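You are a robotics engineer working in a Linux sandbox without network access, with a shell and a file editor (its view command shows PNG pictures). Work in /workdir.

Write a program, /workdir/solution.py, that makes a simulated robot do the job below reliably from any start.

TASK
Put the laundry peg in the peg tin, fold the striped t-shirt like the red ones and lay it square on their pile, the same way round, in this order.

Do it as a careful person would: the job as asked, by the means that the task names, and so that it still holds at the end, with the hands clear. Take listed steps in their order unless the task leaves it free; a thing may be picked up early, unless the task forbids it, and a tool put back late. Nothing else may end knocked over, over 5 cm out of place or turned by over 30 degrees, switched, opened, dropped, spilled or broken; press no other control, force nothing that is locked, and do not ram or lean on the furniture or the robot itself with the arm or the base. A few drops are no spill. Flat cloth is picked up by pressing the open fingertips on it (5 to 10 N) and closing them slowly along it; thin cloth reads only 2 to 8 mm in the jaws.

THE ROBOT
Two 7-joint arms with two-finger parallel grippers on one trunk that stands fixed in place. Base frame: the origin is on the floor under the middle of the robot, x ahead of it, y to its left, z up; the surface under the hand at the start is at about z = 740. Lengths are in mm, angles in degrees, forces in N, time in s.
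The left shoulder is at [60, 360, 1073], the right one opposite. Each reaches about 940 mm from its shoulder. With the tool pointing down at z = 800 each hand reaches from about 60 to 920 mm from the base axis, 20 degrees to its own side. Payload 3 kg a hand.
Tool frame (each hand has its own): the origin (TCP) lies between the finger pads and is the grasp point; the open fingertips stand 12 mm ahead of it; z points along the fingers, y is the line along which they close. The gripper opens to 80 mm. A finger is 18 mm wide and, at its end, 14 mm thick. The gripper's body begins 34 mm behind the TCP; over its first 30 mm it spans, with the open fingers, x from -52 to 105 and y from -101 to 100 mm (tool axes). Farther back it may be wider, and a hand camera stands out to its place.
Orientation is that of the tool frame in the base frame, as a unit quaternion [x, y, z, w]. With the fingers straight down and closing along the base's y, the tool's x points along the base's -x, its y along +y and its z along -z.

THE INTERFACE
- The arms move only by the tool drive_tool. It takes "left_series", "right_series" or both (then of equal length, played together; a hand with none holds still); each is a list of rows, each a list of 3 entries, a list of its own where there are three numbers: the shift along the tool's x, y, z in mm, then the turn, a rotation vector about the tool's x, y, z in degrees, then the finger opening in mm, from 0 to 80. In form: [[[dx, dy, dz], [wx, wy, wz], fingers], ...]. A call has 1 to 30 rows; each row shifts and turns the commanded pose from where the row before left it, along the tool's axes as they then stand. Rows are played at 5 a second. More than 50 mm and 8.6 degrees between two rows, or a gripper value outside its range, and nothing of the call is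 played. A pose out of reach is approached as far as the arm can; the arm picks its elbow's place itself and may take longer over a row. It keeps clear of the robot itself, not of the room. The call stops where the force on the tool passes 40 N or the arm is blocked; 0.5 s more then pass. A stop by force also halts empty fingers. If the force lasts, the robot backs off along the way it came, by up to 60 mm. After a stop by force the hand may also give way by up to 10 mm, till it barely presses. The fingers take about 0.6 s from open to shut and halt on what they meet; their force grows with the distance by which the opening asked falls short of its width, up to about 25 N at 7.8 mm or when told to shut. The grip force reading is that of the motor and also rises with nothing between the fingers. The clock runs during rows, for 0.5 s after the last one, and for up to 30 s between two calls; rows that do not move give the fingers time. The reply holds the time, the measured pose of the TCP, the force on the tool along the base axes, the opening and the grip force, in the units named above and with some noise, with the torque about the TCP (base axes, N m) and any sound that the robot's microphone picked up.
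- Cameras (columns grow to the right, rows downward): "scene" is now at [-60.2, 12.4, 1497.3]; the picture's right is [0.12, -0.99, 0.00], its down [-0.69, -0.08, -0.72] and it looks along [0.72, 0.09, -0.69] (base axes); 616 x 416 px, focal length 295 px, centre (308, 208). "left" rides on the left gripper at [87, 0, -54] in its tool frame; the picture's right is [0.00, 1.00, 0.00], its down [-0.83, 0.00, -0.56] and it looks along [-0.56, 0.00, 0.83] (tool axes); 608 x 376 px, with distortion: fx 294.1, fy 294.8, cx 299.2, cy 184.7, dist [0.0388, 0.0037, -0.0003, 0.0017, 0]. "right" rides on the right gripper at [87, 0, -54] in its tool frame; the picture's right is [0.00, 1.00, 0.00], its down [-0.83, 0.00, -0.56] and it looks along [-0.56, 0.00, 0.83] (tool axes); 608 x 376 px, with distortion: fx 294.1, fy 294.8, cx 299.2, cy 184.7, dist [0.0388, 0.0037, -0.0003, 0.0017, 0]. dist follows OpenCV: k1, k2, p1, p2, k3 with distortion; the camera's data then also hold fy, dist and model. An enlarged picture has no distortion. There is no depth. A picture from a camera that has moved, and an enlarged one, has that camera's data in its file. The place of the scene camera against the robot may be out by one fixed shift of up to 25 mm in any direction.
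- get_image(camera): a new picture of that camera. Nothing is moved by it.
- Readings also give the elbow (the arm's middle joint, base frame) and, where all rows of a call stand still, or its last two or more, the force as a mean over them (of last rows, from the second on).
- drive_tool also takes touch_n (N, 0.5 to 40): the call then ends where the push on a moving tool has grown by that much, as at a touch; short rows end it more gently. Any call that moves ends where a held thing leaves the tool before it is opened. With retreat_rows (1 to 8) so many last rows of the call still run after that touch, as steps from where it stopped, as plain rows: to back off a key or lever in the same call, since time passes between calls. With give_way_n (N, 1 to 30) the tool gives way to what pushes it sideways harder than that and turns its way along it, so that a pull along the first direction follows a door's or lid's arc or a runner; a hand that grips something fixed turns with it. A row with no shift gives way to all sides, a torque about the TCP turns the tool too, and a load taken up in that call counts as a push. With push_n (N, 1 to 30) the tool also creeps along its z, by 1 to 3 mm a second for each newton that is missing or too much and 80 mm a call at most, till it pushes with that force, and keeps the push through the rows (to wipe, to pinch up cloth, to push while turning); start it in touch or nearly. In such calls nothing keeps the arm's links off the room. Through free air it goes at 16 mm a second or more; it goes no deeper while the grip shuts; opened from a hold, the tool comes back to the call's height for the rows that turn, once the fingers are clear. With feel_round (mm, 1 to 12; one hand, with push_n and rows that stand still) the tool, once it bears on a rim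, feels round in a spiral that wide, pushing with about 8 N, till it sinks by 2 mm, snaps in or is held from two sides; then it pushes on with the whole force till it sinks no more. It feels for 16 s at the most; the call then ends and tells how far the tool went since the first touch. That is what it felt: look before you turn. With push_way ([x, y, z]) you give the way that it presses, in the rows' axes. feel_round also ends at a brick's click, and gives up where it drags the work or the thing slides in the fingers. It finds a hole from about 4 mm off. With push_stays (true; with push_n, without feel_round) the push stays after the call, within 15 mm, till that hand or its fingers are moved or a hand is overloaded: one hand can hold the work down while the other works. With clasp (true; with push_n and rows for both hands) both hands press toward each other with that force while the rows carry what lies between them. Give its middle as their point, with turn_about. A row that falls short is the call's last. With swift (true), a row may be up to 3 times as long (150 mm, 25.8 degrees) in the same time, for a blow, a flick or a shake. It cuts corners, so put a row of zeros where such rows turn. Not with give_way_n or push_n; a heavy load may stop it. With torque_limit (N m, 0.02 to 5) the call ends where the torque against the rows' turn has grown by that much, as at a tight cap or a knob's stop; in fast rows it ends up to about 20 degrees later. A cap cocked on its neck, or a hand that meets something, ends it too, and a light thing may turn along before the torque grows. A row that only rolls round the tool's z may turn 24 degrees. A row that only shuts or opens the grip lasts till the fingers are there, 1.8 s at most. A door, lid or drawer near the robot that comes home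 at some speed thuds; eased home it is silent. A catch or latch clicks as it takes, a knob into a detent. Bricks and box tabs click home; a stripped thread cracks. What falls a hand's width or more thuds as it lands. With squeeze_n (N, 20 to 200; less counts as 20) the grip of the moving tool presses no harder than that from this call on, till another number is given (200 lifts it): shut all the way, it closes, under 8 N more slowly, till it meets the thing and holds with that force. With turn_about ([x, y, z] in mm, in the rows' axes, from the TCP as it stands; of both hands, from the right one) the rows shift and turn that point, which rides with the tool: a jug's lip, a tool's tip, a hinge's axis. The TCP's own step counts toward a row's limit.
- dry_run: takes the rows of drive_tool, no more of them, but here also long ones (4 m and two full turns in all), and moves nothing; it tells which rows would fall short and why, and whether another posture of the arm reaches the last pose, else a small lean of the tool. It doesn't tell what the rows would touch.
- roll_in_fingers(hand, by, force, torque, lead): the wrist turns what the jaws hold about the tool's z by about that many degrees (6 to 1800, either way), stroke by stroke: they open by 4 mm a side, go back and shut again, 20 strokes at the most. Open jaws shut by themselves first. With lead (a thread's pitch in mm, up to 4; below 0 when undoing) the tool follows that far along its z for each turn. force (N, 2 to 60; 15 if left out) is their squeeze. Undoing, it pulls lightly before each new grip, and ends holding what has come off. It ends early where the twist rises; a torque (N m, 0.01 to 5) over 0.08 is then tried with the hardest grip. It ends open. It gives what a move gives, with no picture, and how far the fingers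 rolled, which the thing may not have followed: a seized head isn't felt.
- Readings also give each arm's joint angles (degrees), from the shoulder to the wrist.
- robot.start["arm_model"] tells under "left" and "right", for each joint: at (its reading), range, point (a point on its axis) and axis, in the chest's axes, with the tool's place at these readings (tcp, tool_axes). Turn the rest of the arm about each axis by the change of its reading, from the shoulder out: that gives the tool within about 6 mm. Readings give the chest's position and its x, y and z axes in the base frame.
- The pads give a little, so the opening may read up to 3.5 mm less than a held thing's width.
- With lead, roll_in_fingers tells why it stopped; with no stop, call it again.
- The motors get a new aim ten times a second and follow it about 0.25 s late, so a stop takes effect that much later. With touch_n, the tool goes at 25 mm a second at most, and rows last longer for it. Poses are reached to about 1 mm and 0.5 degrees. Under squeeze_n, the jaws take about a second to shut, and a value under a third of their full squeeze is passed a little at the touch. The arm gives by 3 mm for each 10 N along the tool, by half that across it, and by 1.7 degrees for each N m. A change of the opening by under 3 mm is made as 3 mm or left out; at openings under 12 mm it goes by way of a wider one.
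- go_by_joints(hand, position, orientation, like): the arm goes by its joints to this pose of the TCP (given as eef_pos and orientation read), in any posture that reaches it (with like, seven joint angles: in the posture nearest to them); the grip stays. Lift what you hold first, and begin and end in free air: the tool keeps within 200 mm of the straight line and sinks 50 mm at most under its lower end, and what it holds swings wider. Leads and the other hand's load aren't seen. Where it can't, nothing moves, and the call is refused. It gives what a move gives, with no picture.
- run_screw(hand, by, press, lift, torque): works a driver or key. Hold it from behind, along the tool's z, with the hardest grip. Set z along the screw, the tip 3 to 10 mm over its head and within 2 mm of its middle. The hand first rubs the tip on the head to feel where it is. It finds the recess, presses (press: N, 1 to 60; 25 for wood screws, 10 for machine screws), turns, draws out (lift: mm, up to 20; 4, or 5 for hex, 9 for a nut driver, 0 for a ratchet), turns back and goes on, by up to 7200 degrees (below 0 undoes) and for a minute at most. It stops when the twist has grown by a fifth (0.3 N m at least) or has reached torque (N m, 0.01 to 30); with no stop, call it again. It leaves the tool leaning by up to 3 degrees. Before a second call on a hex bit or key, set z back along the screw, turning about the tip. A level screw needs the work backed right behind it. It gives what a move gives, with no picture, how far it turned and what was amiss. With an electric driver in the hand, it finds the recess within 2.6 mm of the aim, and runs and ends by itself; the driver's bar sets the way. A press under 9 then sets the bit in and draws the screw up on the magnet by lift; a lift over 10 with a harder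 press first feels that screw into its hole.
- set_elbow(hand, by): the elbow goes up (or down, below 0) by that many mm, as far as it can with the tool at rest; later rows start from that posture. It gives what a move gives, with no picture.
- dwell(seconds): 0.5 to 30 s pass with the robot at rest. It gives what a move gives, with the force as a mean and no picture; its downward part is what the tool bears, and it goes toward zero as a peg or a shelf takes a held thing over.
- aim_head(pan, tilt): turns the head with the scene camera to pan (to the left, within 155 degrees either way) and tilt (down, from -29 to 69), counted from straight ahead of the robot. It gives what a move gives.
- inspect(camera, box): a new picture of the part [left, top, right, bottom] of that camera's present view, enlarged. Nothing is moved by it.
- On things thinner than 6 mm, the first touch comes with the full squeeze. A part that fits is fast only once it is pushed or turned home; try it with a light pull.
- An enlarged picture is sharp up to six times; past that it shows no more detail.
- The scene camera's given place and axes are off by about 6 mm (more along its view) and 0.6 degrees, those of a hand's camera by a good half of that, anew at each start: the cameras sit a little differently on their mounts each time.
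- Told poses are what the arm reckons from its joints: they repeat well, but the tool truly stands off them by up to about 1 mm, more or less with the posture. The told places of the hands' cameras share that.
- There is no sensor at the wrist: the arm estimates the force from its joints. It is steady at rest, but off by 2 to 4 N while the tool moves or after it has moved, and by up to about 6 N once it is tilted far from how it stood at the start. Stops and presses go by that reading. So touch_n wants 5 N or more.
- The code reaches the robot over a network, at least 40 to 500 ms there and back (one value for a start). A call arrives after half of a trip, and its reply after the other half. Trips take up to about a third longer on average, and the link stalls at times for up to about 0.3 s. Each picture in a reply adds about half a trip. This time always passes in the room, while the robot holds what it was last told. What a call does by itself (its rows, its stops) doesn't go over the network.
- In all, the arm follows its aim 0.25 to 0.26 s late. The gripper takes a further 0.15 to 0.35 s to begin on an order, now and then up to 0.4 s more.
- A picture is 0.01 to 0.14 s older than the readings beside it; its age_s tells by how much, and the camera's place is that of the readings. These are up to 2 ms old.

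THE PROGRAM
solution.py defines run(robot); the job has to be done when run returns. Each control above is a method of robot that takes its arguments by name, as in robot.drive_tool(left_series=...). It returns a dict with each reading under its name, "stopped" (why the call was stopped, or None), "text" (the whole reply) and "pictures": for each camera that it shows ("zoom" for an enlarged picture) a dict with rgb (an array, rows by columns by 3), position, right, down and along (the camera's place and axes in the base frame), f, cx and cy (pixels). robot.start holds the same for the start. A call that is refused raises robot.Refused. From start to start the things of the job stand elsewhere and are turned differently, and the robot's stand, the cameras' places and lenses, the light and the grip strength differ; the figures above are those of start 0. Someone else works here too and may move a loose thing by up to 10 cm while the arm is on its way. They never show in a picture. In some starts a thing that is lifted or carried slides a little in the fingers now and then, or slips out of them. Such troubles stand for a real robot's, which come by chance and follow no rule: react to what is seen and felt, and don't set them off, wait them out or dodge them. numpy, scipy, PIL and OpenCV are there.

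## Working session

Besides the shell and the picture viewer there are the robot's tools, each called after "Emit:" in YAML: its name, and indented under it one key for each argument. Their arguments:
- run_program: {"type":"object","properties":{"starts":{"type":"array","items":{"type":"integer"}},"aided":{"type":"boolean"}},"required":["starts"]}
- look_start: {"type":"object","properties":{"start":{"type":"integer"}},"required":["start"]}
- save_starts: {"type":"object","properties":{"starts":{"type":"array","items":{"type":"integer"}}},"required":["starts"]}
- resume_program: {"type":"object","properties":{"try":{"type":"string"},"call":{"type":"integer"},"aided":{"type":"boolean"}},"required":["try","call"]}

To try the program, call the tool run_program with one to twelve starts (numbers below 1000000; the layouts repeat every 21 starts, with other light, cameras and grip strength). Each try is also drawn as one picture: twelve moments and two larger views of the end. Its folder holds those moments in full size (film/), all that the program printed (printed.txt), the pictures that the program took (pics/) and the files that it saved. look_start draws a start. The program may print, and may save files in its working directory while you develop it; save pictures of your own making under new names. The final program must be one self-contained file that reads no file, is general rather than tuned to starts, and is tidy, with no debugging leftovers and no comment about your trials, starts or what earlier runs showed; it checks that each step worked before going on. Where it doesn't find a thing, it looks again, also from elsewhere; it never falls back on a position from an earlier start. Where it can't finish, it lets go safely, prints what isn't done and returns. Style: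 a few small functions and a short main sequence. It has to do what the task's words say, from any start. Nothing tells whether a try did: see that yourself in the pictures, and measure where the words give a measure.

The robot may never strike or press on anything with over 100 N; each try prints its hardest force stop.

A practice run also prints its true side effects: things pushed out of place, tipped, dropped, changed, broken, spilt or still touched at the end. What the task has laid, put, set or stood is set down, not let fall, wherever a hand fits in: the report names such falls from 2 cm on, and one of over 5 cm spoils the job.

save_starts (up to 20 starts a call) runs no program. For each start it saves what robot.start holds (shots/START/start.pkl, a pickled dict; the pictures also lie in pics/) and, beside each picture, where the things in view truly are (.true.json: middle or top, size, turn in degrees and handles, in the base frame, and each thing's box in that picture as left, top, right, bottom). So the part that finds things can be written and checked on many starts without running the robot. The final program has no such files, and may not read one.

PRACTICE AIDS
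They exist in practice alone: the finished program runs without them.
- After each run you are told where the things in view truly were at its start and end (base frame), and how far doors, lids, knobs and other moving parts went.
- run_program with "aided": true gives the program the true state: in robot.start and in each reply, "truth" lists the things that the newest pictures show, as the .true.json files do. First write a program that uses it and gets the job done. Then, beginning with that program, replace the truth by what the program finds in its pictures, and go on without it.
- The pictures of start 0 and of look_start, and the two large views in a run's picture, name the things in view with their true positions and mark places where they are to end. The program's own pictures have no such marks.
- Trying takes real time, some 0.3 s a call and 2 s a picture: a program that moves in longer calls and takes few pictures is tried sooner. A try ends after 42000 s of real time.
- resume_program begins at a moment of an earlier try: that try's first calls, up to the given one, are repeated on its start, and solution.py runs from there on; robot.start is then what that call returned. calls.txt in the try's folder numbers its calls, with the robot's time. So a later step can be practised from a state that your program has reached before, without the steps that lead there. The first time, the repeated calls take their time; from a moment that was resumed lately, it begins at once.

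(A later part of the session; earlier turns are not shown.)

```bash
cd /workdir; ls; ls dev src; wc -l src/*; cat src/a_head.py
```

```text
__pycache__
dev
pics
runs
shots
solution.py
src
src_A
src_C
src_D
src_E
start0
dev:
base.py
build.sh
e1.py
e2.py
e3.py
e4.py
e5.py
e6.py
e7.py
e8.py
fake.py
grips.py
kin.py
mont.py
names.py
short.py
story.py
t_fit.py
t_hang.py
t_kin.py
t_origami.py
t_pile.py
t_scene.py
wrap.py
x.py

src:
a_head.py
b_see.py
c_move.py
d_job.py
   49 src/a_head.py
  269 src/b_see.py
  171 src/c_move.py
  568 src/d_job.py
 1057 total
"""Put the peg in the tin, then fold the striped t-shirt and lay it on the pile of red ones.

Lengths are in mm and angles in degrees, in the robot's base frame. Places on the shirt are
given as (u, v): u across from its centre line, v from the hem toward the collar.
"""
from collections import namedtuple

import cv2
import numpy as np
from scipy.spatial.transform import Rotation

TABLE = 740.0                      # height of the table top
TIPS = 12.0                        # the fingertips stand this far ahead of the TCP
SIDE = {'left': 1, 'right': -1}
OTHER = {'left': 'right', 'right': 'left'}
CAMERA = np.array([87.0, 0.0, -54.0])
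HALF_OUTLINE = [(0, 0), (160, 0), (158, 252), (203, 246), (247, 325), (147, 385), (45, 424), (0, 412)]
OUTLINE = np.array(HALF_OUTLINE + [(-u, v) for u, v in HALF_OUTLINE[-2:0:-1]], float)
LENGTH, YOKE = 424.0, 320.0        # the shirt is plain from the yoke to the collar
CORNERS = {'hem': np.array([160.0, 0.0]), 'sleeve': np.array([247.0, 325.0])}
POINTING = {'hem': np.array([0.707, -0.707]), 'sleeve': np.array([0.975, 0.222])}
FOLDED = (229.0, 189.0)            # length and width of a folded shirt
PILE_TOP = TABLE + 42


class Trouble(Exception):
    """A step did not work."""


class Slip(Trouble):
    """A hand that should hold something is empty."""


def unit(v):
    return np.asarray(v, float) / (np.linalg.norm(v) + 1e-9)


def heading(v):
    return np.degrees(np.arctan2(v[1], v[0]))


def way(angle):
    return np.array([np.cos(np.radians(angle)), np.sin(np.radians(angle))])


def wrap(angle, period=360):
    return (angle + period / 2) % period - period / 2
```

```bash
cd /workdir; cat src/c_move.py
```

```text
# ---------------------------------------------------------------- moving

Aim = namedtuple('Aim', 'place turn opening', defaults=[None])


def shoulder(hand):
    return np.array([60.0, 360.0 * SIDE[hand], 1073.0])


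def outward(hand, place):
    return heading(np.asarray(place)[:2] - shoulder(hand)[:2])


def tilt(lean, toward):
    return Rotation.from_rotvec(lean * np.append(way(toward - 90), 0), degrees=True)


def upright(yaw, lean=0.0, toward=0.0):
    """Fingers down and closing across the heading yaw, then leant with their tips toward another heading."""
    return tilt(lean, toward) * Rotation.from_euler('z', yaw, degrees=True) * Rotation.from_quat([0, 1, 0, 0])


def stretch(hand, aim):
    """How far the wrist is from the shoulder; the arm is straight at about 715."""
    fingers = aim.turn.apply([0, 0, 1])
    d = aim.place - 207 * fingers - shoulder(hand)
    return np.hypot(d @ fingers, np.linalg.norm(d - (d @ fingers) * fingers) - 88)


def first_in_reach(hand, aims, limit):
    aims = list(aims)
    return next((a for a in aims if stretch(hand, a) < limit), None) or min(aims, key=lambda a: stretch(hand, a))


def in_air(hand, place, yaw, opening=None, most=75):
    """The hand at this place, leaning outward no more than the reach asks for."""
    place = np.array(place, float)
    return first_in_reach(hand, (Aim(place, upright(yaw, lean, outward(hand, place)), opening)
                                 for lean in range(0, most + 1, 3)), 690)


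def on_table(hand, spot, yaw):
    """The hand with both fingertips level on the table: it turns off the yaw asked if leaning isn't enough."""
    place, out = np.append(spot, TABLE + TIPS), outward(hand, spot)
    yaws = [out + np.clip(wrap(yaw - out), -limit, limit) for limit in range(180, -1, -10)]
    return first_in_reach(hand, (Aim(place, upright(yaw, lean, yaw + np.clip(wrap(out - yaw), -10, 10)))
                                 for yaw in yaws for lean in range(0, 21, 2)), 704)


def side_by_side(far, places):
    """Both hands close together, leaning away from each other; the far one has its camera toward the other."""
    near = OTHER[far]
    axis = heading(places[far] - places[near])
    duck = np.clip((places[near][2] - 830) / 5, 0, DUCK)        # the near wrist has to pass under the far arm
    leans = {far: [(apart, 0) for apart in range(-20, 0, 2)] + [(0, lean) for lean in range(0, 76, 2)],
             near: [(20, lean) for lean in np.arange(duck, 76, 2)]}
    return {hand: first_in_reach(hand, (Aim(places[hand], tilt(lean, outward(hand, places[hand])) * upright(yaw, apart, yaw))
                                        for apart, lean in leans[hand]), 702)
            for hand, yaw in ((far, axis + TURN_FAR * SIDE[far]), (near, axis + TURN_NEAR * SIDE[far]))}


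DUCK, TURN_FAR, TURN_NEAR = 15, 0, 30


def farthest_x(hand, y, radius):
    return shoulder(hand)[0] + np.sqrt(radius ** 2 - (y - shoulder(hand)[1]) ** 2)


def raised(aim, by, opening=None):
    return Aim(aim.place + [0, 0, by], aim.turn, opening)


def looking_at(hand, spot, height, yaw=0.0):
    """The hand with its camera this high over the table and looking down at the spot."""
    def aim(lean):
        turn = upright(yaw, -lean, yaw)
        ray = turn.apply([-0.40, 0, 0.92])
        return Aim(np.append(spot, TABLE) + ray * height / ray[2] - turn.apply(CAMERA), turn, 80)
    return first_in_reach(hand, map(aim, np.arange(min(15, (height - 170) / 20), -31, -3)), 690)


class Arms:
    def __init__(self, robot):
        self.robot, self.readings = robot, dict(robot.start)
        self.opening = {hand: 80.0 for hand in SIDE}
        self.camera = robot.start['pictures']['scene']

    def call(self, control, **arguments):
        reply = getattr(self.robot, control)(**arguments)
        self.readings.update(reply)
        return reply

    def now(self, hand):
        return Aim(np.array(self.readings[hand + '_eef_pos']), Rotation.from_quat(self.readings[hand + '_orientation']))

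    def width(self, hand):
        return self.readings[hand + '_width']

    def holds(self, hand):
        return self.opening[hand] == 0 and self.width(hand) > 0.9

    def holding(self):
        return [hand for hand in SIDE if self.holds(hand)]

    def move(self, paths, step=47.0, rest=0, **options):
        """Take the hands together through their aims. Returns whether a touch that was asked for ended it."""
        paths = {hand: [path] if isinstance(path, Aim) else path for hand, path in paths.items()}
        at, rows = {hand: self.now(hand) for hand in paths}, {hand: [] for hand in paths}
        swing = 17.0 if step > 50 else 8.4
        for leg in range(max(map(len, paths.values()))):
            to = {hand: path[min(leg, len(path) - 1)] for hand, path in paths.items()}
            shift = {hand: to[hand].place - at[hand].place for hand in paths}
            turn = {hand: (at[hand].turn.inv() * to[hand].turn).as_rotvec(degrees=True) for hand in paths}
            count = int(max(max(np.linalg.norm(shift[h]) / step, np.linalg.norm(turn[h]) / swing) for h in paths)) + 1
            for hand in paths:
                if to[hand].opening is not None:
                    self.opening[hand] = float(to[hand].opening)
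                for row in range(count):
                    axes = at[hand].turn * Rotation.from_rotvec(turn[hand] * row / count, degrees=True)
                    rows[hand].append([axes.inv().apply(shift[hand] / count).tolist(),
                                       (turn[hand] / count).tolist(), self.opening[hand]])
            at = to
        for hand in paths:
            rows[hand] += [[[0, 0, 0], [0, 0, 0], self.opening[hand]]] * rest
        if step > 50:
            options['swift'] = True
        for first in range(0, len(rows[next(iter(rows))]), 30):
            stopped = self.call('drive_tool', **{h + '_series': r[first:first + 30] for h, r in rows.items()},
                                **options)['stopped']
            if stopped and 'touch_n' in options and 'asked' in stopped:
                return True
            if stopped:
                raise (Slip if 'held thing left' in stopped else Trouble)(stopped)
        return False

    def travel(self, paths):
        """A brisk move through free air."""
        self.move(paths, step=95.0, rest=1)

    def carry(self, paths, **options):
        """A move that checks that every hand that was shut still holds something afterwards."""
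        touched = self.move(paths, **options)
        if any(self.opening[hand] == 0 and not self.holds(hand) for hand in paths):
            raise Slip('it slipped out of the fingers')
        return touched

    def pinch(self, aims, opening, height=10, shifts=None):
        """Press the open fingertips on cloth that is about this high at most, and shut them along it."""
        self.move({hand: [raised(aim, height + z, opening) for z in (65, 65, 25, 0)] for hand, aim in aims.items()}, step=95)
        paths = {hand: [self.now(hand)] * (3 + int(height / 5)) for hand in aims}
        for hand, path in paths.items():
            path.append(Aim(path[0].place + np.append(shifts[hand] if shifts else (0, 0), 0), path[0].turn, 0))
        self.carry(paths, push_n=7)

    def raise_elbows(self):
        """Undo the drift of the elbows, which would bring the arms in each other's way."""
        for hand in SIDE:
            if abs(self.readings[hand + '_joint angles'][2]) > 12:
                self.call('set_elbow', hand=hand, by=300)

    def picture(self, camera):
        return self.call('get_image', camera=camera)['pictures'][camera]

    def scene(self, corners):
        """The scene camera's enlarged picture of the room between these points."""
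        col, row = project(self.camera, corners)
        rows, cols = self.camera['rgb'].shape[:2]
        box = np.clip([col.min(), row.min(), col.max(), row.max()], 0, [cols, rows] * 2)
        return self.call('inspect', camera='scene', box=box.astype(int).tolist())['pictures']['zoom']
```

```bash
cd /workdir; cat src/d_job.py
```

```text
# ---------------------------------------------------------------- the table

class Table:
    """Where things are: the near edge, the tin, the pile and the free stretch between them."""

    def __init__(self, arms):
        park(arms)
        view = survey(arms)
        self.tin, self.pile = find_box(view, view.blue, 125, 85), find_box(view, view.red, *FOLDED)
        if self.tin is None or self.pile is None:
            raise Trouble('the tin or the pile is not in view')
        self.edge = find_edge(view) + 35
        self.middle = self.free_middle()
        self.edge = find_edge(look_down(arms, self))

    def free_middle(self, wish=0.0):
        """The y nearest to the one wished for that leaves room for the shirt on both sides."""
        lean = np.radians(self.pile.angle)
        low = self.pile.centre[1] + 115 * abs(np.sin(lean)) + 95 * abs(np.cos(lean)) + 225
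        high = self.tin.centre[1] - 45 - 228
        return float(np.clip(wish, low, high)) if low < high else (low + high) / 2

    @property
    def near_hand(self):
        return 'left' if self.middle > 0 else 'right'


def park(arms):
    arms.travel({hand: in_air(hand, [380, 520 * SIDE[hand], 1100], 0, 80) for hand in SIDE})


def aside(table, hand, opening=80):
    return in_air(hand, [470, np.clip(table.middle + 450 * SIDE[hand], -520, 520), 1020], -45 * SIDE[hand], opening)


def survey(arms):
    picture = arms.scene([[x, y, TABLE] for x in (470, 1050) for y in (-760, 620)])
    return View(picture, (440, -800), (1080, 620), TABLE + 15, 2.5)


def look_at(arms, hand, spot, height, level, yaw=0.0, half=(220, 240), others=None):
    arms.travel({hand: looking_at(hand, spot, height, yaw), **(others or {})})
    return View(arms.picture(hand), np.subtract(spot, half), np.add(spot, half), level, 2.0 if height > 260 else 1.5)


def look_down(arms, table, height=530, level=TABLE + 5):
    """The whole free stretch from above."""
    hand = table.near_hand
    return look_at(arms, hand, (table.edge + 0.32 * height, table.middle), height, level, half=(0.6 * height, 400),
                   others={OTHER[hand]: aside(table, OTHER[hand])})


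def rise(arms, hands, by=110):
    """Let go and take the hands straight up."""
    arms.move({hand: [raised(arms.now(hand), 0, min(80, arms.width(hand) + 28)), raised(arms.now(hand), by)]
               for hand in hands})


def let_go(arms, table):
    """Bring whatever is still held down on the free stretch, and open."""
    held = arms.holding()
    free = [hand for hand in SIDE if hand not in held]
    if free:
        rise(arms, free, 60)
        arms.travel({hand: aside(table, hand) for hand in free})
    if held:
        apart = 110 * (len(held) - 1)
        spots = {hand: [table.edge + 140, table.middle + apart * SIDE[hand]] for hand in held}
        heights = (max(900, arms.now(held[0]).place[2]), TABLE + 60)
        arms.move({hand: [in_air(hand, spots[hand] + [z], -60 * SIDE[hand]) for z in heights] for hand in held})
        rise(arms, held)


# ---------------------------------------------------------------- the peg

def along(hand, box):
    """The yaw at which the fingers close across the box's length."""
    out = outward(hand, box.centre)
    return out + wrap(box.angle - out, 180)


def seek_peg(arms, table):
    park(arms)
    peg = find_peg(survey(arms)) or find_peg(look_down(arms, table))
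    return peg


def pick_peg(arms, table, hand, peg):
    for height in (290, 170):
        view = look_at(arms, hand, peg.centre, height, TABLE + 12, along(hand, peg),
                       others={OTHER[hand]: aside(table, OTHER[hand])})
        peg = find_peg(view)
        if peg is None:
            raise Trouble('the peg is not where it was')
    grasp = in_air(hand, np.append(peg.centre, TABLE + TIPS + 4), along(hand, peg), most=18)
    arms.move({hand: raised(grasp, 28, 46)})
    arms.move({hand: grasp}, touch_n=8)
    arms.carry({hand: [raised(arms.now(hand), 0, 0), raised(grasp, 30)]})


def set_peg_down(arms, hand, spot, floor, yaw):
    aim = in_air(hand, np.append(spot, floor + TIPS + 4), yaw, most=9)
    arms.carry({hand: raised(aim, 40)})
    arms.carry({hand: aim}, touch_n=6)
    arms.move({hand: [raised(arms.now(hand), 0, arms.width(hand) + 14), raised(aim, 100)]})


def peg_in_tin(arms, table):
    view = look_at(arms, 'left', table.tin.centre, 220, TABLE + 14, along('left', table.tin))
    tin = find_box(view, view.blue, 125, 85)
    if tin is None:
        return False
    table.tin = tin
    inside = morph(view.hull(view.blue | (np.hypot(view.x - tin.centre[0], view.y - tin.centre[1]) < 45)),
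                   cv2.MORPH_ERODE, view.size(12))
    return morph(inside & ~view.blue, cv2.MORPH_OPEN, view.size(6)).sum() * view.res ** 2 > 450


def bring_peg_to_tin(arms, table):
    hand = 'left'
    arms.carry({hand: raised(arms.now(hand), 90)})
    for height in (130, 60):
        yaw = along(hand, table.tin)
        arms.carry({hand: in_air(hand, np.append(table.tin.centre - 0.4 * height * way(yaw), TABLE + 50 + height), yaw)},
                   rest=1)
        view = View(arms.picture(hand), table.tin.centre - 220, table.tin.centre + 220, TABLE + 33, 1.5)
        table.tin = find_box(view, view.blue, 125, 85) or table.tin
    set_peg_down(arms, hand, table.tin.centre, TABLE + 4, along(hand, table.tin))


def put_peg_in_tin(arms, table):
    for _ in range(7):
        try:
            peg = seek_peg(arms, table)
            if peg is None:
                if peg_in_tin(arms, table):
                    return
                move_shirt_off(arms, table)
            elif np.linalg.norm(peg.centre - shoulder('left')[:2]) < 775:
                pick_peg(arms, table, 'left', peg)
                bring_peg_to_tin(arms, table)
                if peg_in_tin(arms, table):
                    return
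            else:
                pick_peg(arms, table, 'right', peg)
                spot = np.array([table.edge + 48, min(table.middle - 60, -40)])
                arms.carry({'right': [raised(arms.now('right'), 60), in_air('right', np.append(spot, 850), -60)]})
                set_peg_down(arms, 'right', spot, TABLE, -60)
        except Trouble as trouble:
            print('peg:', trouble)
            let_go(arms, table)
    raise Trouble('the peg is not in the tin')


def move_shirt_off(arms, table):
    """Draw the shirt aside, to see what lies under it."""
    hand, spot = pinch_corner(arms, table)
    away = [table.edge + 110, spot[1] + (150 if spot[1] < table.middle + 60 else -200)]
    arms.carry({hand: [in_air(hand, place, 0) for place in (np.append(spot, 900), away + [900], away + [800])]})
    rise(arms, [hand])


# ---------------------------------------------------------------- opening the shirt

def facing(hand):
    """The yaw at which two hands hold a sheet between them, their cameras outward."""
    return -90.0 * SIDE[hand]


def pinch_corner(arms, table):
    """Take the shirt by the corner that sticks out at its near left."""
    view = look_down(arms, table)
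    tip = farthest_tip(view.points(view.shirt()), way(120), 36)
    hand = 'right' if np.linalg.norm(tip - shoulder('right')[:2]) < 805 else 'left'
    arms.travel({OTHER[hand]: aside(table, OTHER[hand])})
    arms.pinch({hand: on_table(hand, tip, 30 if hand == 'right' else -60)}, 36, height=20)
    return hand, tip


def take_far_corner(arms, table, keeper):
    """Let the shirt hang from one hand, draw it out on the table, and pinch the trailing corner with the other."""
    hand, side, x = OTHER[keeper], SIDE[keeper], table.edge + 135
    places = [np.append(arms.now(keeper).place[:2], max(arms.now(keeper).place[2], TABLE + 145)),
              [x, table.middle - 60 * side, 1300]]
    arms.carry({keeper: [in_air(keeper, place, facing(keeper)) for place in places], hand: aside(table, hand)}, step=70)
    places = [[x, table.middle - 150 * side, 1270], [x, table.middle + 270 * side, 885]]
    arms.carry({keeper: [in_air(keeper, place, facing(keeper)) for place in places]})
    view = look_at(arms, hand, (x, table.middle - 50 * side), 340, TABLE + 5, facing(hand), half=(200, 290))
    tip = farthest_tip(view.points(view.shirt()), [0, -side], 30)
    arms.pinch({hand: on_table(hand, tip, facing(hand))}, 32)


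def sheet(table, x, height, span):
    return {hand: in_air(hand, [x, table.middle + SIDE[hand] * span / 2, TABLE + height], facing(hand)) for hand in SIDE}


def span_of(arms):
    return np.linalg.norm(arms.now('left').place - arms.now('right').place)


def hang_taut(arms, table):
    """Lift the shirt with both hands, draw it taut and see how it hangs."""
    x, height = table.edge + 150, 475
    aims = sheet(table, x, height, max(span_of(arms) - 5, 270))
    arms.carry({hand: [raised(arms.now(hand), 70), aim] for hand, aim in aims.items()})
    arms.carry(sheet(table, x, height, 560), step=10, touch_n=5)
    span = span_of(arms)
    low, high = (TABLE, table.middle - span / 2 - 100), (TABLE + height - 20, table.middle + span / 2 + 100)
    picture = arms.scene([[x, y, z] for z in (low[0], high[0] + 60) for y in (low[1], high[1])])
    return Hang(View(picture, low, high, x, 2.5, upright=True), arms.now('left').place, span)


GRIPS = {'hem': np.array([137.0, 18.0]), 'sleeve': np.array([177.0, 343.0])}      # where one side is held
OUTWARD = {'hem': np.array([0.7, -0.7]), 'sleeve': np.array([0.57, 0.82])}
JAW = 28.0                                                                        # the opening for taking an edge


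def nearest_grip(own):
    """Which part of the shirt this (u, v) is nearest to, on which side, and how near."""
    side = np.sign(own[0]) or 1.0
    gaps = {part: np.linalg.norm(own * [side, 1] - grip) for part, grip in GRIPS.items()}
    part = min(gaps, key=gaps.get)
    return part, side, gaps[part]


def sleeve_hand(hang):
    """The hand that has the sleeve, if the shirt hangs by a sleeve and the hem corner on the same side."""
    parts, sides, gaps = zip(*map(nearest_grip, hang.ends))
    if parts[0] != parts[1] and sides[0] == sides[1] and max(gaps) < 80:
        return 'left' if parts[0] == 'sleeve' else 'right'
    return None


def next_grip(hang):
    """The hand that keeps its hold, and the free-hanging (s, d) for the other, with the way out of the cloth there."""
    options = []
    ring = 20 * way(np.arange(0, 360, 45)).T
    for keeper, at in (('left', 0), ('right', hang.span)):
        kept, kept_side, gap = nearest_grip(hang.grips[keeper])
        for part, side in ((part, side) for part in GRIPS for side in (1, -1)):
            place, beyond = (hang.place((GRIPS[part] + mm * OUTWARD[part]) * [side, 1]) for mm in (16, 36))
            if place[1] > 130 and abs(place[0] - at) > 130 and hang.layers(place + ring).max() < 2:
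                cost = (gap if kept == 'hem' else 30 + 3 * gap) + 150 * (part == kept or side != kept_side)
                options.append((cost, keeper, place, beyond - place))
    return min(options, key=lambda option: option[0])[1:] if options else None


def regrip(arms, table, hang, keeper, place, out):
    """Lay the hanging part on the table, trailing toward the robot, and move one hand to this place on it."""
    hand, span = OTHER[keeper], hang.span - 25
    x = min(table.edge + max(hang.depth, place[1] + 30), *(farthest_x(h, table.middle + SIDE[h] * span / 2, 860) for h in SIDE))
    start, end = sheet(table, x - hang.depth - 25, hang.depth + 25, span), sheet(table, x, 85, span)
    arms.carry({h: [start[h], end[h]] for h in SIDE})
    rise(arms, [hand], 60)
    expected = np.array([x + 45 - place[1], table.middle + span * (0.5 - place[0] / hang.span)])
    view = look_at(arms, hand, (table.edge + 110, expected[1]), 340, TABLE + 5, facing(hand), half=(190, 260))
    spot = farthest_tip(view.points(view.shirt()), -out[::-1], 34, expected)
    spot[0] = max(spot[0], table.edge + 22)
    arms.pinch({hand: on_table(hand, spot, heading(arms.now(keeper).place[:2] - spot))}, 32)


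def change_grip(arms, table, hang):
    """Move one hand to a better place on the shirt, or just let it go if none is in sight."""
    choice = next_grip(hang) if hang.misfit < MISFIT else None
    if choice:
        regrip(arms, table, hang, *choice)
    else:
        keeper = min(SIDE, key=lambda hand: nearest_grip(hang.grips[hand])[2] if hang.misfit < MISFIT else arms.width(hand))
        arms.move({OTHER[keeper]: raised(arms.now(OTHER[keeper]), 0, 40)}, rest=2)


MISFIT = 0.43                      # a picture that is explained worse than this isn't trusted


def hold_one_side(arms, table):
    """Take the shirt up and change grips till it hangs by one side. Returns how it hangs and the number of changes."""
    for changes in range(22):
        held = arms.holding()
        try:
            if not held:
                pinch_corner(arms, table)
            elif len(held) == 1:
                take_far_corner(arms, table, held[0])
            else:
                hang = hang_taut(arms, table)
                if hang.misfit < MISFIT and sleeve_hand(hang):
                    return hang, changes
                change_grip(arms, table, hang)
        except Slip:
            free_empty_hands(arms)
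    raise Trouble('the shirt does not open')


def free_empty_hands(arms):
    empty = [hand for hand in SIDE if not arms.holds(hand)]
    if empty:
        rise(arms, empty, 70)


# ---------------------------------------------------------------- folding

HALF_WIDTH = FOLDED[1] / 2


def fold_over(arms, creases, reaches, height, pose):
    """Carry the held edge over the crease and let go. For each hand: a point of the crease, and the way on from it."""
    def aims(ahead, up, beyond=0, lift=0, opening=None):
        places = {hand: np.append(creases[hand] + ahead * reach + beyond * unit(reach),
                                  TABLE + TIPS + height + up * np.linalg.norm(reach) + lift) for hand, reach in reaches.items()}
        return {hand: aim._replace(opening=opening) for hand, aim in pose(places, up == 0).items()}
    short = -0.8 * height
    gap = 17 + max(map(arms.width, SIDE))
    arms.carry(in_turn(aims(-0.6, 0.52), aims(0, 0.8), aims(0.55, 0.55), aims(1, 0, short, 4)), step=35)
    arms.move(in_turn(*[aims(1, 0, short, 0, gap)] * 3, aims(1, 0, short + 26), aims(1, 0, short + 34, 100)), step=35)


def in_turn(*aims):
    return {hand: [both[hand] for both in aims] for hand in aims[0]}


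def fold_side(arms, lie, grips, side, edges):
    """Fold the held side over, so that the crease lies at these u by the hem and by the collar."""
    inward, turn = -side * lie.axes[0], wrap(lie.angle - 90, 180)
    edges = {hand: np.interp(v, [0, LENGTH], edges) for hand, (_, v) in grips.items()}

    def pose(places, down):
        return {hand: Aim(place, upright(facing(hand) + turn, -14, heading(inward))) if down
                else in_air(hand, place, facing(hand) + turn, most=20) for hand, place in places.items()}
    fold_over(arms, {hand: lie.place([side * edges[hand], v]) for hand, (_, v) in grips.items()},
              {hand: (u - edges[hand]) * inward for hand, (u, _) in grips.items()}, 14, pose)


def lay_across(arms, table, hang, exact):
    """Lay the shirt down toward the robot and fold the side that is held back over it."""
    sleeve = sleeve_hand(hang)
    side, hem = SIDE[sleeve], OTHER[sleeve]
    u = {hand: GRIPS[part][0] if exact else np.clip(abs(hang.grips[hand][0]), GRIPS[part][0] - 20, CORNERS[part][0] - 20)
         for hand, part in ((hem, 'hem'), (sleeve, 'sleeve'))}
    run = np.sqrt((span_of(arms) - 14) ** 2 - (u[sleeve] - u[hem]) ** 2)
    grips = {hem: (u[hem], GRIPS['hem'][1]), sleeve: (u[sleeve], GRIPS['hem'][1] + run)}
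    y = table.free_middle(30 * side - 20) - side * LENGTH / 2
    far = min(farthest_x(hand, y + side * v, 895) for hand, (_, v) in grips.items())
    x = min(table.edge + HALF_WIDTH + 16, far - 240,
            farthest_x(sleeve, y + side * GRIPS['sleeve'][1], 828) - GRIPS['sleeve'][0] - JAW / 2)
    lie, paths = Lie((x, y), 90 * side), {}
    for hand, (u, v) in grips.items():
        end = np.append(lie.place([-lie.far * (u - 6), v]), TABLE + TIPS + 20)
        top = np.array([min(far, x + 285), end[1], TABLE + TIPS + 262 + u])
        paths[hand] = [in_air(hand, place, facing(hand)) for place in (top, top, top, (top + end) / 2, end)]
    arms.carry(paths)
    fold_side(arms, lie, grips, -lie.far, (HALF_WIDTH, HALF_WIDTH))
    return lie


def pinch_far_side(arms, lies):
    """Take the far edge by the sleeve and by the hem. Returns each hand's (u, v)."""
    sleeve = 'left' if lies['sleeve'].axes[1, 1] > 0 else 'right'
    parts, aims, shifts = {sleeve: 'sleeve', OTHER[sleeve]: 'hem'}, {}, {}
    for hand, part in parts.items():
        lie, (u, v) = lies[part], GRIPS[part]
        aims[hand] = on_table(hand, lie.place([lie.far * (u + JAW / 2), v]), facing(hand) + wrap(lie.angle - 90, 180))
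        shifts[hand] = -lie.far * JAW / 2 * lie.axes[0]
    arms.pinch(aims, JAW, shifts=shifts)
    return {hand: GRIPS[part] for hand, part in parts.items()}


def near_fold(view, mask, lie):
    """How far the folded near edge is from the centre line, by the hem and by the collar, and how crooked it is."""
    u, v = (lie.own(view.points(mask)) * [-lie.far, 1]).T
    rows = np.arange(30, 380, 20)
    edge = [u[np.abs(v - row) < 10].max(initial=0) for row in rows]
    line = np.polyfit(rows, edge, 1)
    return np.polyval(line, [0, LENGTH]), np.abs(np.polyval(line, rows) - edge).max()


def fold_sides(arms, table):
    """Turn the shirt over till it lies flat on its front, and fold both sides in. Returns the collar's heading."""
    for _ in range(9):
        hang, changes = hold_one_side(arms, table)
        exact = changes == 0 and max(nearest_grip(own)[2] for own in hang.ends) < 50
        try:
            guess = lay_across(arms, table, hang, exact)
            view = look_down(arms, table)
            mask = view.shirt()
            lies = {part: corner_lie(view.points(mask), guess, part) for part in CORNERS}
            lie, flat = fit_far_half(view, mask, lies)
            if flat < 0.22:
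                continue
            near, crooked = near_fold(view, mask, lie)
            grips = pinch_far_side(arms, lies)
            if exact and hang.front and flat > 0.7 and crooked < 16 and np.abs(near - HALF_WIDTH).max() < 26:
                fold_side(arms, lie, grips, lie.far, 2 * HALF_WIDTH - near + 0.4 * (near.mean() - HALF_WIDTH))
                return lie.angle
        except Slip:
            free_empty_hands(arms)
    raise Trouble('the shirt does not lie flat')


def outline_of(view, mask, angle):
    """The rectangle round the partly folded shirt, whose length runs about this way."""
    points = view.points(mask)
    lie = Lie((0, 0), angle + wrap(box_round(points).angle - angle, 90))
    low, high = np.percentile(lie.own(points), [0.3, 99.7], axis=0)
    return Box(lie.place((low + high) / 2), *(high - low)[::-1], lie.angle)


def pinch_right_end(arms, box, far, inset, opening):
    """Take both corners of the folded shirt's right end, this far in. Returns where each hand then is."""
    lie = Lie(box.centre, 90 + wrap(box.angle - 90, 180))
    spots = {hand: lie.place([u, inset - box.length / 2]) for hand, u in ((far, APART / 2), (OTHER[far], -APART / 2))}
    shift = opening / 2 * lie.axes[1]
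    aims = side_by_side(far, {hand: np.append(spot - shift, TABLE + TIPS) for hand, spot in spots.items()})
    arms.travel({hand: raised(aim._replace(place=aim.place + [0, 130 * SIDE[hand], 0]), 130) for hand, aim in aims.items()})
    arms.pinch(aims, opening, height=22, shifts=dict.fromkeys(SIDE, shift))
    return spots


APART = 150.0                      # how near to each other the hands can work


def fold_in_half(arms, table, angle):
    """Fold the right half of the strip onto the left one. Returns whether the collar half is then on top."""
    view = look_down(arms, table, 480, TABLE + 8)
    strip = outline_of(view, view.shirt(), angle)
    if strip.length < 385 or abs(strip.width - FOLDED[1]) > 32:
        raise Trouble('the sides are not folded neatly')
    collar_on_top = way(angle)[1] < 0
    inset, opening = (44, 40) if collar_on_top else (25, 32)
    spots = pinch_right_end(arms, strip, 'right', inset, opening)
    flap = FOLDED[0] + 2 if collar_on_top else strip.length - FOLDED[0] - 2
    reach = (flap - inset) * way(90 + wrap(strip.angle - 90, 180))
    fold_over(arms, {hand: spot + reach for hand, spot in spots.items()}, dict.fromkeys(SIDE, reach), 22,
              lambda places, down: side_by_side('right', places))
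    return collar_on_top


# ---------------------------------------------------------------- stacking

def look_at_pile(arms, table, pile, level):
    return look_at(arms, 'right', pile.centre, 400, level, half=(250, 270), others={'left': aside(table, 'left')})


def find_pile(arms, table, guess):
    """The pile's top, with the heading of its collar end as the angle."""
    view = look_at_pile(arms, table, guess, TABLE + 34)
    box = find_box(view, view.footprint(view.red, 24), *FOLDED)
    if box is None:
        raise Trouble('the pile is not in view')
    u, v = Lie(box.centre, box.angle).own(np.stack([view.x, view.y], -1)).transpose(2, 0, 1)
    dark = np.maximum(0, blur(view.light, 7) - blur(view.light, 1))
    collar = [dark[(np.abs(u) < 40) & (np.abs(sign * v - 58) < 24)].mean()
              + 0.02 * np.mean(~view.red[(np.abs(u) < 30) & (np.abs(sign * v - box.length / 2 + 8) < 5)])
              for sign in (1, -1)]
    return box._replace(angle=wrap(box.angle + 180 * (collar[1] > collar[0])))


def slide_pile(arms, pile, to, top=PILE_TOP, force=16):
    """Press the open fingertips on the pile and draw it over the table."""
    hand, yaw = 'right', wrap(pile.angle, 180)
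    start = on_table(hand, pile.centre, yaw)
    end = on_table(hand, to.centre, yaw + wrap(to.angle - pile.angle))
    arms.travel({hand: [raised(start, top - TABLE + z, 80) for z in (100, 30, 8)]})
    arms.move({hand: [arms.now(hand)] * 4}, push_n=force)
    arms.move({hand: raised(end, arms.now(hand).place[2] - end.place[2])}, step=20, push_n=force)
    rise(arms, [hand])


def push_pile(arms, pile, side, distance, turn):
    """Push the pile along an arc with both fingertips; side is the heading of the push against the pile's."""
    def aim(share, back, up=0):
        centre = pile.centre + share * distance * way(pile.angle + side + share * turn / 2)
        toward = pile.angle + side + share * turn
        spot = centre - (FOLDED[int(side != 0)] / 2 + 10 + back) * way(toward)
        return Aim(np.append(spot, TABLE + 25 + up), upright(toward, 16, toward), 80)
    arms.travel({'right': [aim(0, 30, 110), aim(0, 30, 20)]})
    arms.move({'right': [aim(0, 20)] + [aim(share, 0) for share in np.linspace(0, 1, 4)] + [aim(1, 25), aim(1, 30, 110)]}, step=20)
    return pile._replace(centre=pile.centre + distance * way(pile.angle + side + turn / 2), angle=pile.angle + turn)


def push_pile_to(arms, pile, to):
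    """One push from its side and one from its near end, which share the turn."""
    turn, share = wrap(to.angle - pile.angle), 0.5
    for _ in range(6):
        ways = way(pile.angle + np.array([share * turn / 2 - 90, (1 + share) * turn / 2]))
        across, ahead = np.linalg.solve(ways, to.centre - pile.centre)
        share = abs(across) / (abs(across) + max(ahead, 0) + 1)
    if abs(across) > 12:
        pile = push_pile(arms, pile, -90 * np.sign(across), abs(across), share * turn)
    if ahead > 12:
        push_pile(arms, pile, 0, ahead, (1 - share) * turn)


def carry_to_pile(arms, packet, pile, collar_on_top):
    """Lift the folded shirt by its crease, turn its collar half the pile's way and draw it down onto the pile."""
    far, inset = 'right' if collar_on_top else 'left', 26
    spots = pinch_right_end(arms, packet, far, inset, 36)
    start, axis = (spots['left'] + spots['right']) / 2, heading(spots[far] - spots[OTHER[far]])
    end, across = pile.centre + (inset - 6 - packet.length / 2) * way(pile.angle), pile.angle + 90 * SIDE[far]
    hang = packet.length - inset

    def aims(middle, axis, z, opening=None):
        places = {hand: np.append(middle + half * way(axis), z + TIPS)
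                  for hand, half in ((far, APART / 2), (OTHER[far], -APART / 2))}
        return {hand: aim._replace(opening=opening) for hand, aim in side_by_side(far, places).items()}

    def over(run, up, opening=None):
        return aims(end + run * way(pile.angle), across, PILE_TOP + up, opening)
    top, turn = end + (hang + 25) * way(pile.angle), wrap(across - axis)
    arms.carry(in_turn(aims(start + [0, 30], axis, TABLE + 100), aims(start + [0, 20], axis + 0.25 * turn, TABLE + 195),
                       aims(0.75 * start + 0.25 * top, axis + 0.55 * turn, PILE_TOP + hang + 25),
                       over(hang + 25, hang + 22)), step=30, rest=4)
    peek(arms, far)
    arms.carry(in_turn(over(hang - 8, hang - 25), over(hang / 2, hang / 2 - 12), over(35, 32), over(0, 14)), step=28)
    gap = 18 + max(map(arms.width, SIDE))
    arms.move(in_turn(*[over(0, 12, gap)] * 3, over(-26, 12), over(-36, 100)), step=35)


def peek(arms, hand):
    pass


def lay_on_pile(arms, table, collar_on_top):
    view = look_down(arms, table, 400, TABLE + 16)
    packet = outline_of(view, view.shirt(), 90)
    if abs(packet.length - FOLDED[0]) > 35 or abs(packet.width - FOLDED[1]) > 35:
        raise Trouble('the shirt is not folded neatly')
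    home = find_pile(arms, table, table.pile)
    near = Box(np.array([min(table.edge + 122, 645), min(-240, packet.centre[1] - packet.length / 2 - 160)]), *FOLDED, 15)
    slide_pile(arms, home, near)
    pile = find_pile(arms, table, near)
    carry_to_pile(arms, packet, pile, collar_on_top)
    laid = find_laid(arms, table, pile)
    return_pile(arms, pile, home)
    find_laid(arms, table, home)


def return_pile(arms, pile, home):
    push_pile_to(arms, pile, home)


def find_laid(arms, table, pile):
    view = look_at_pile(arms, table, pile, PILE_TOP + 14)
    return outline_of(view, view.footprint(view.shirt(), 12), pile.angle)


def fold_and_stack(arms, table):
    for _ in range(ATTEMPTS):
        try:
            return lay_on_pile(arms, table, fold_in_half(arms, table, fold_sides(arms, table)))
        except Trouble as trouble:
            print('shirt:', trouble)
            let_go(arms, table)
    raise Trouble('the shirt is not folded on the pile')


ATTEMPTS = 4


def run(robot):
    arms = Arms(robot)
    try:
        table = Table(arms)
        put_peg_in_tin(arms, table)
        table.middle = table.free_middle()
        fold_and_stack(arms, table)
    except Trouble as trouble:
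        print('Not done:', trouble)
    park(arms)
```

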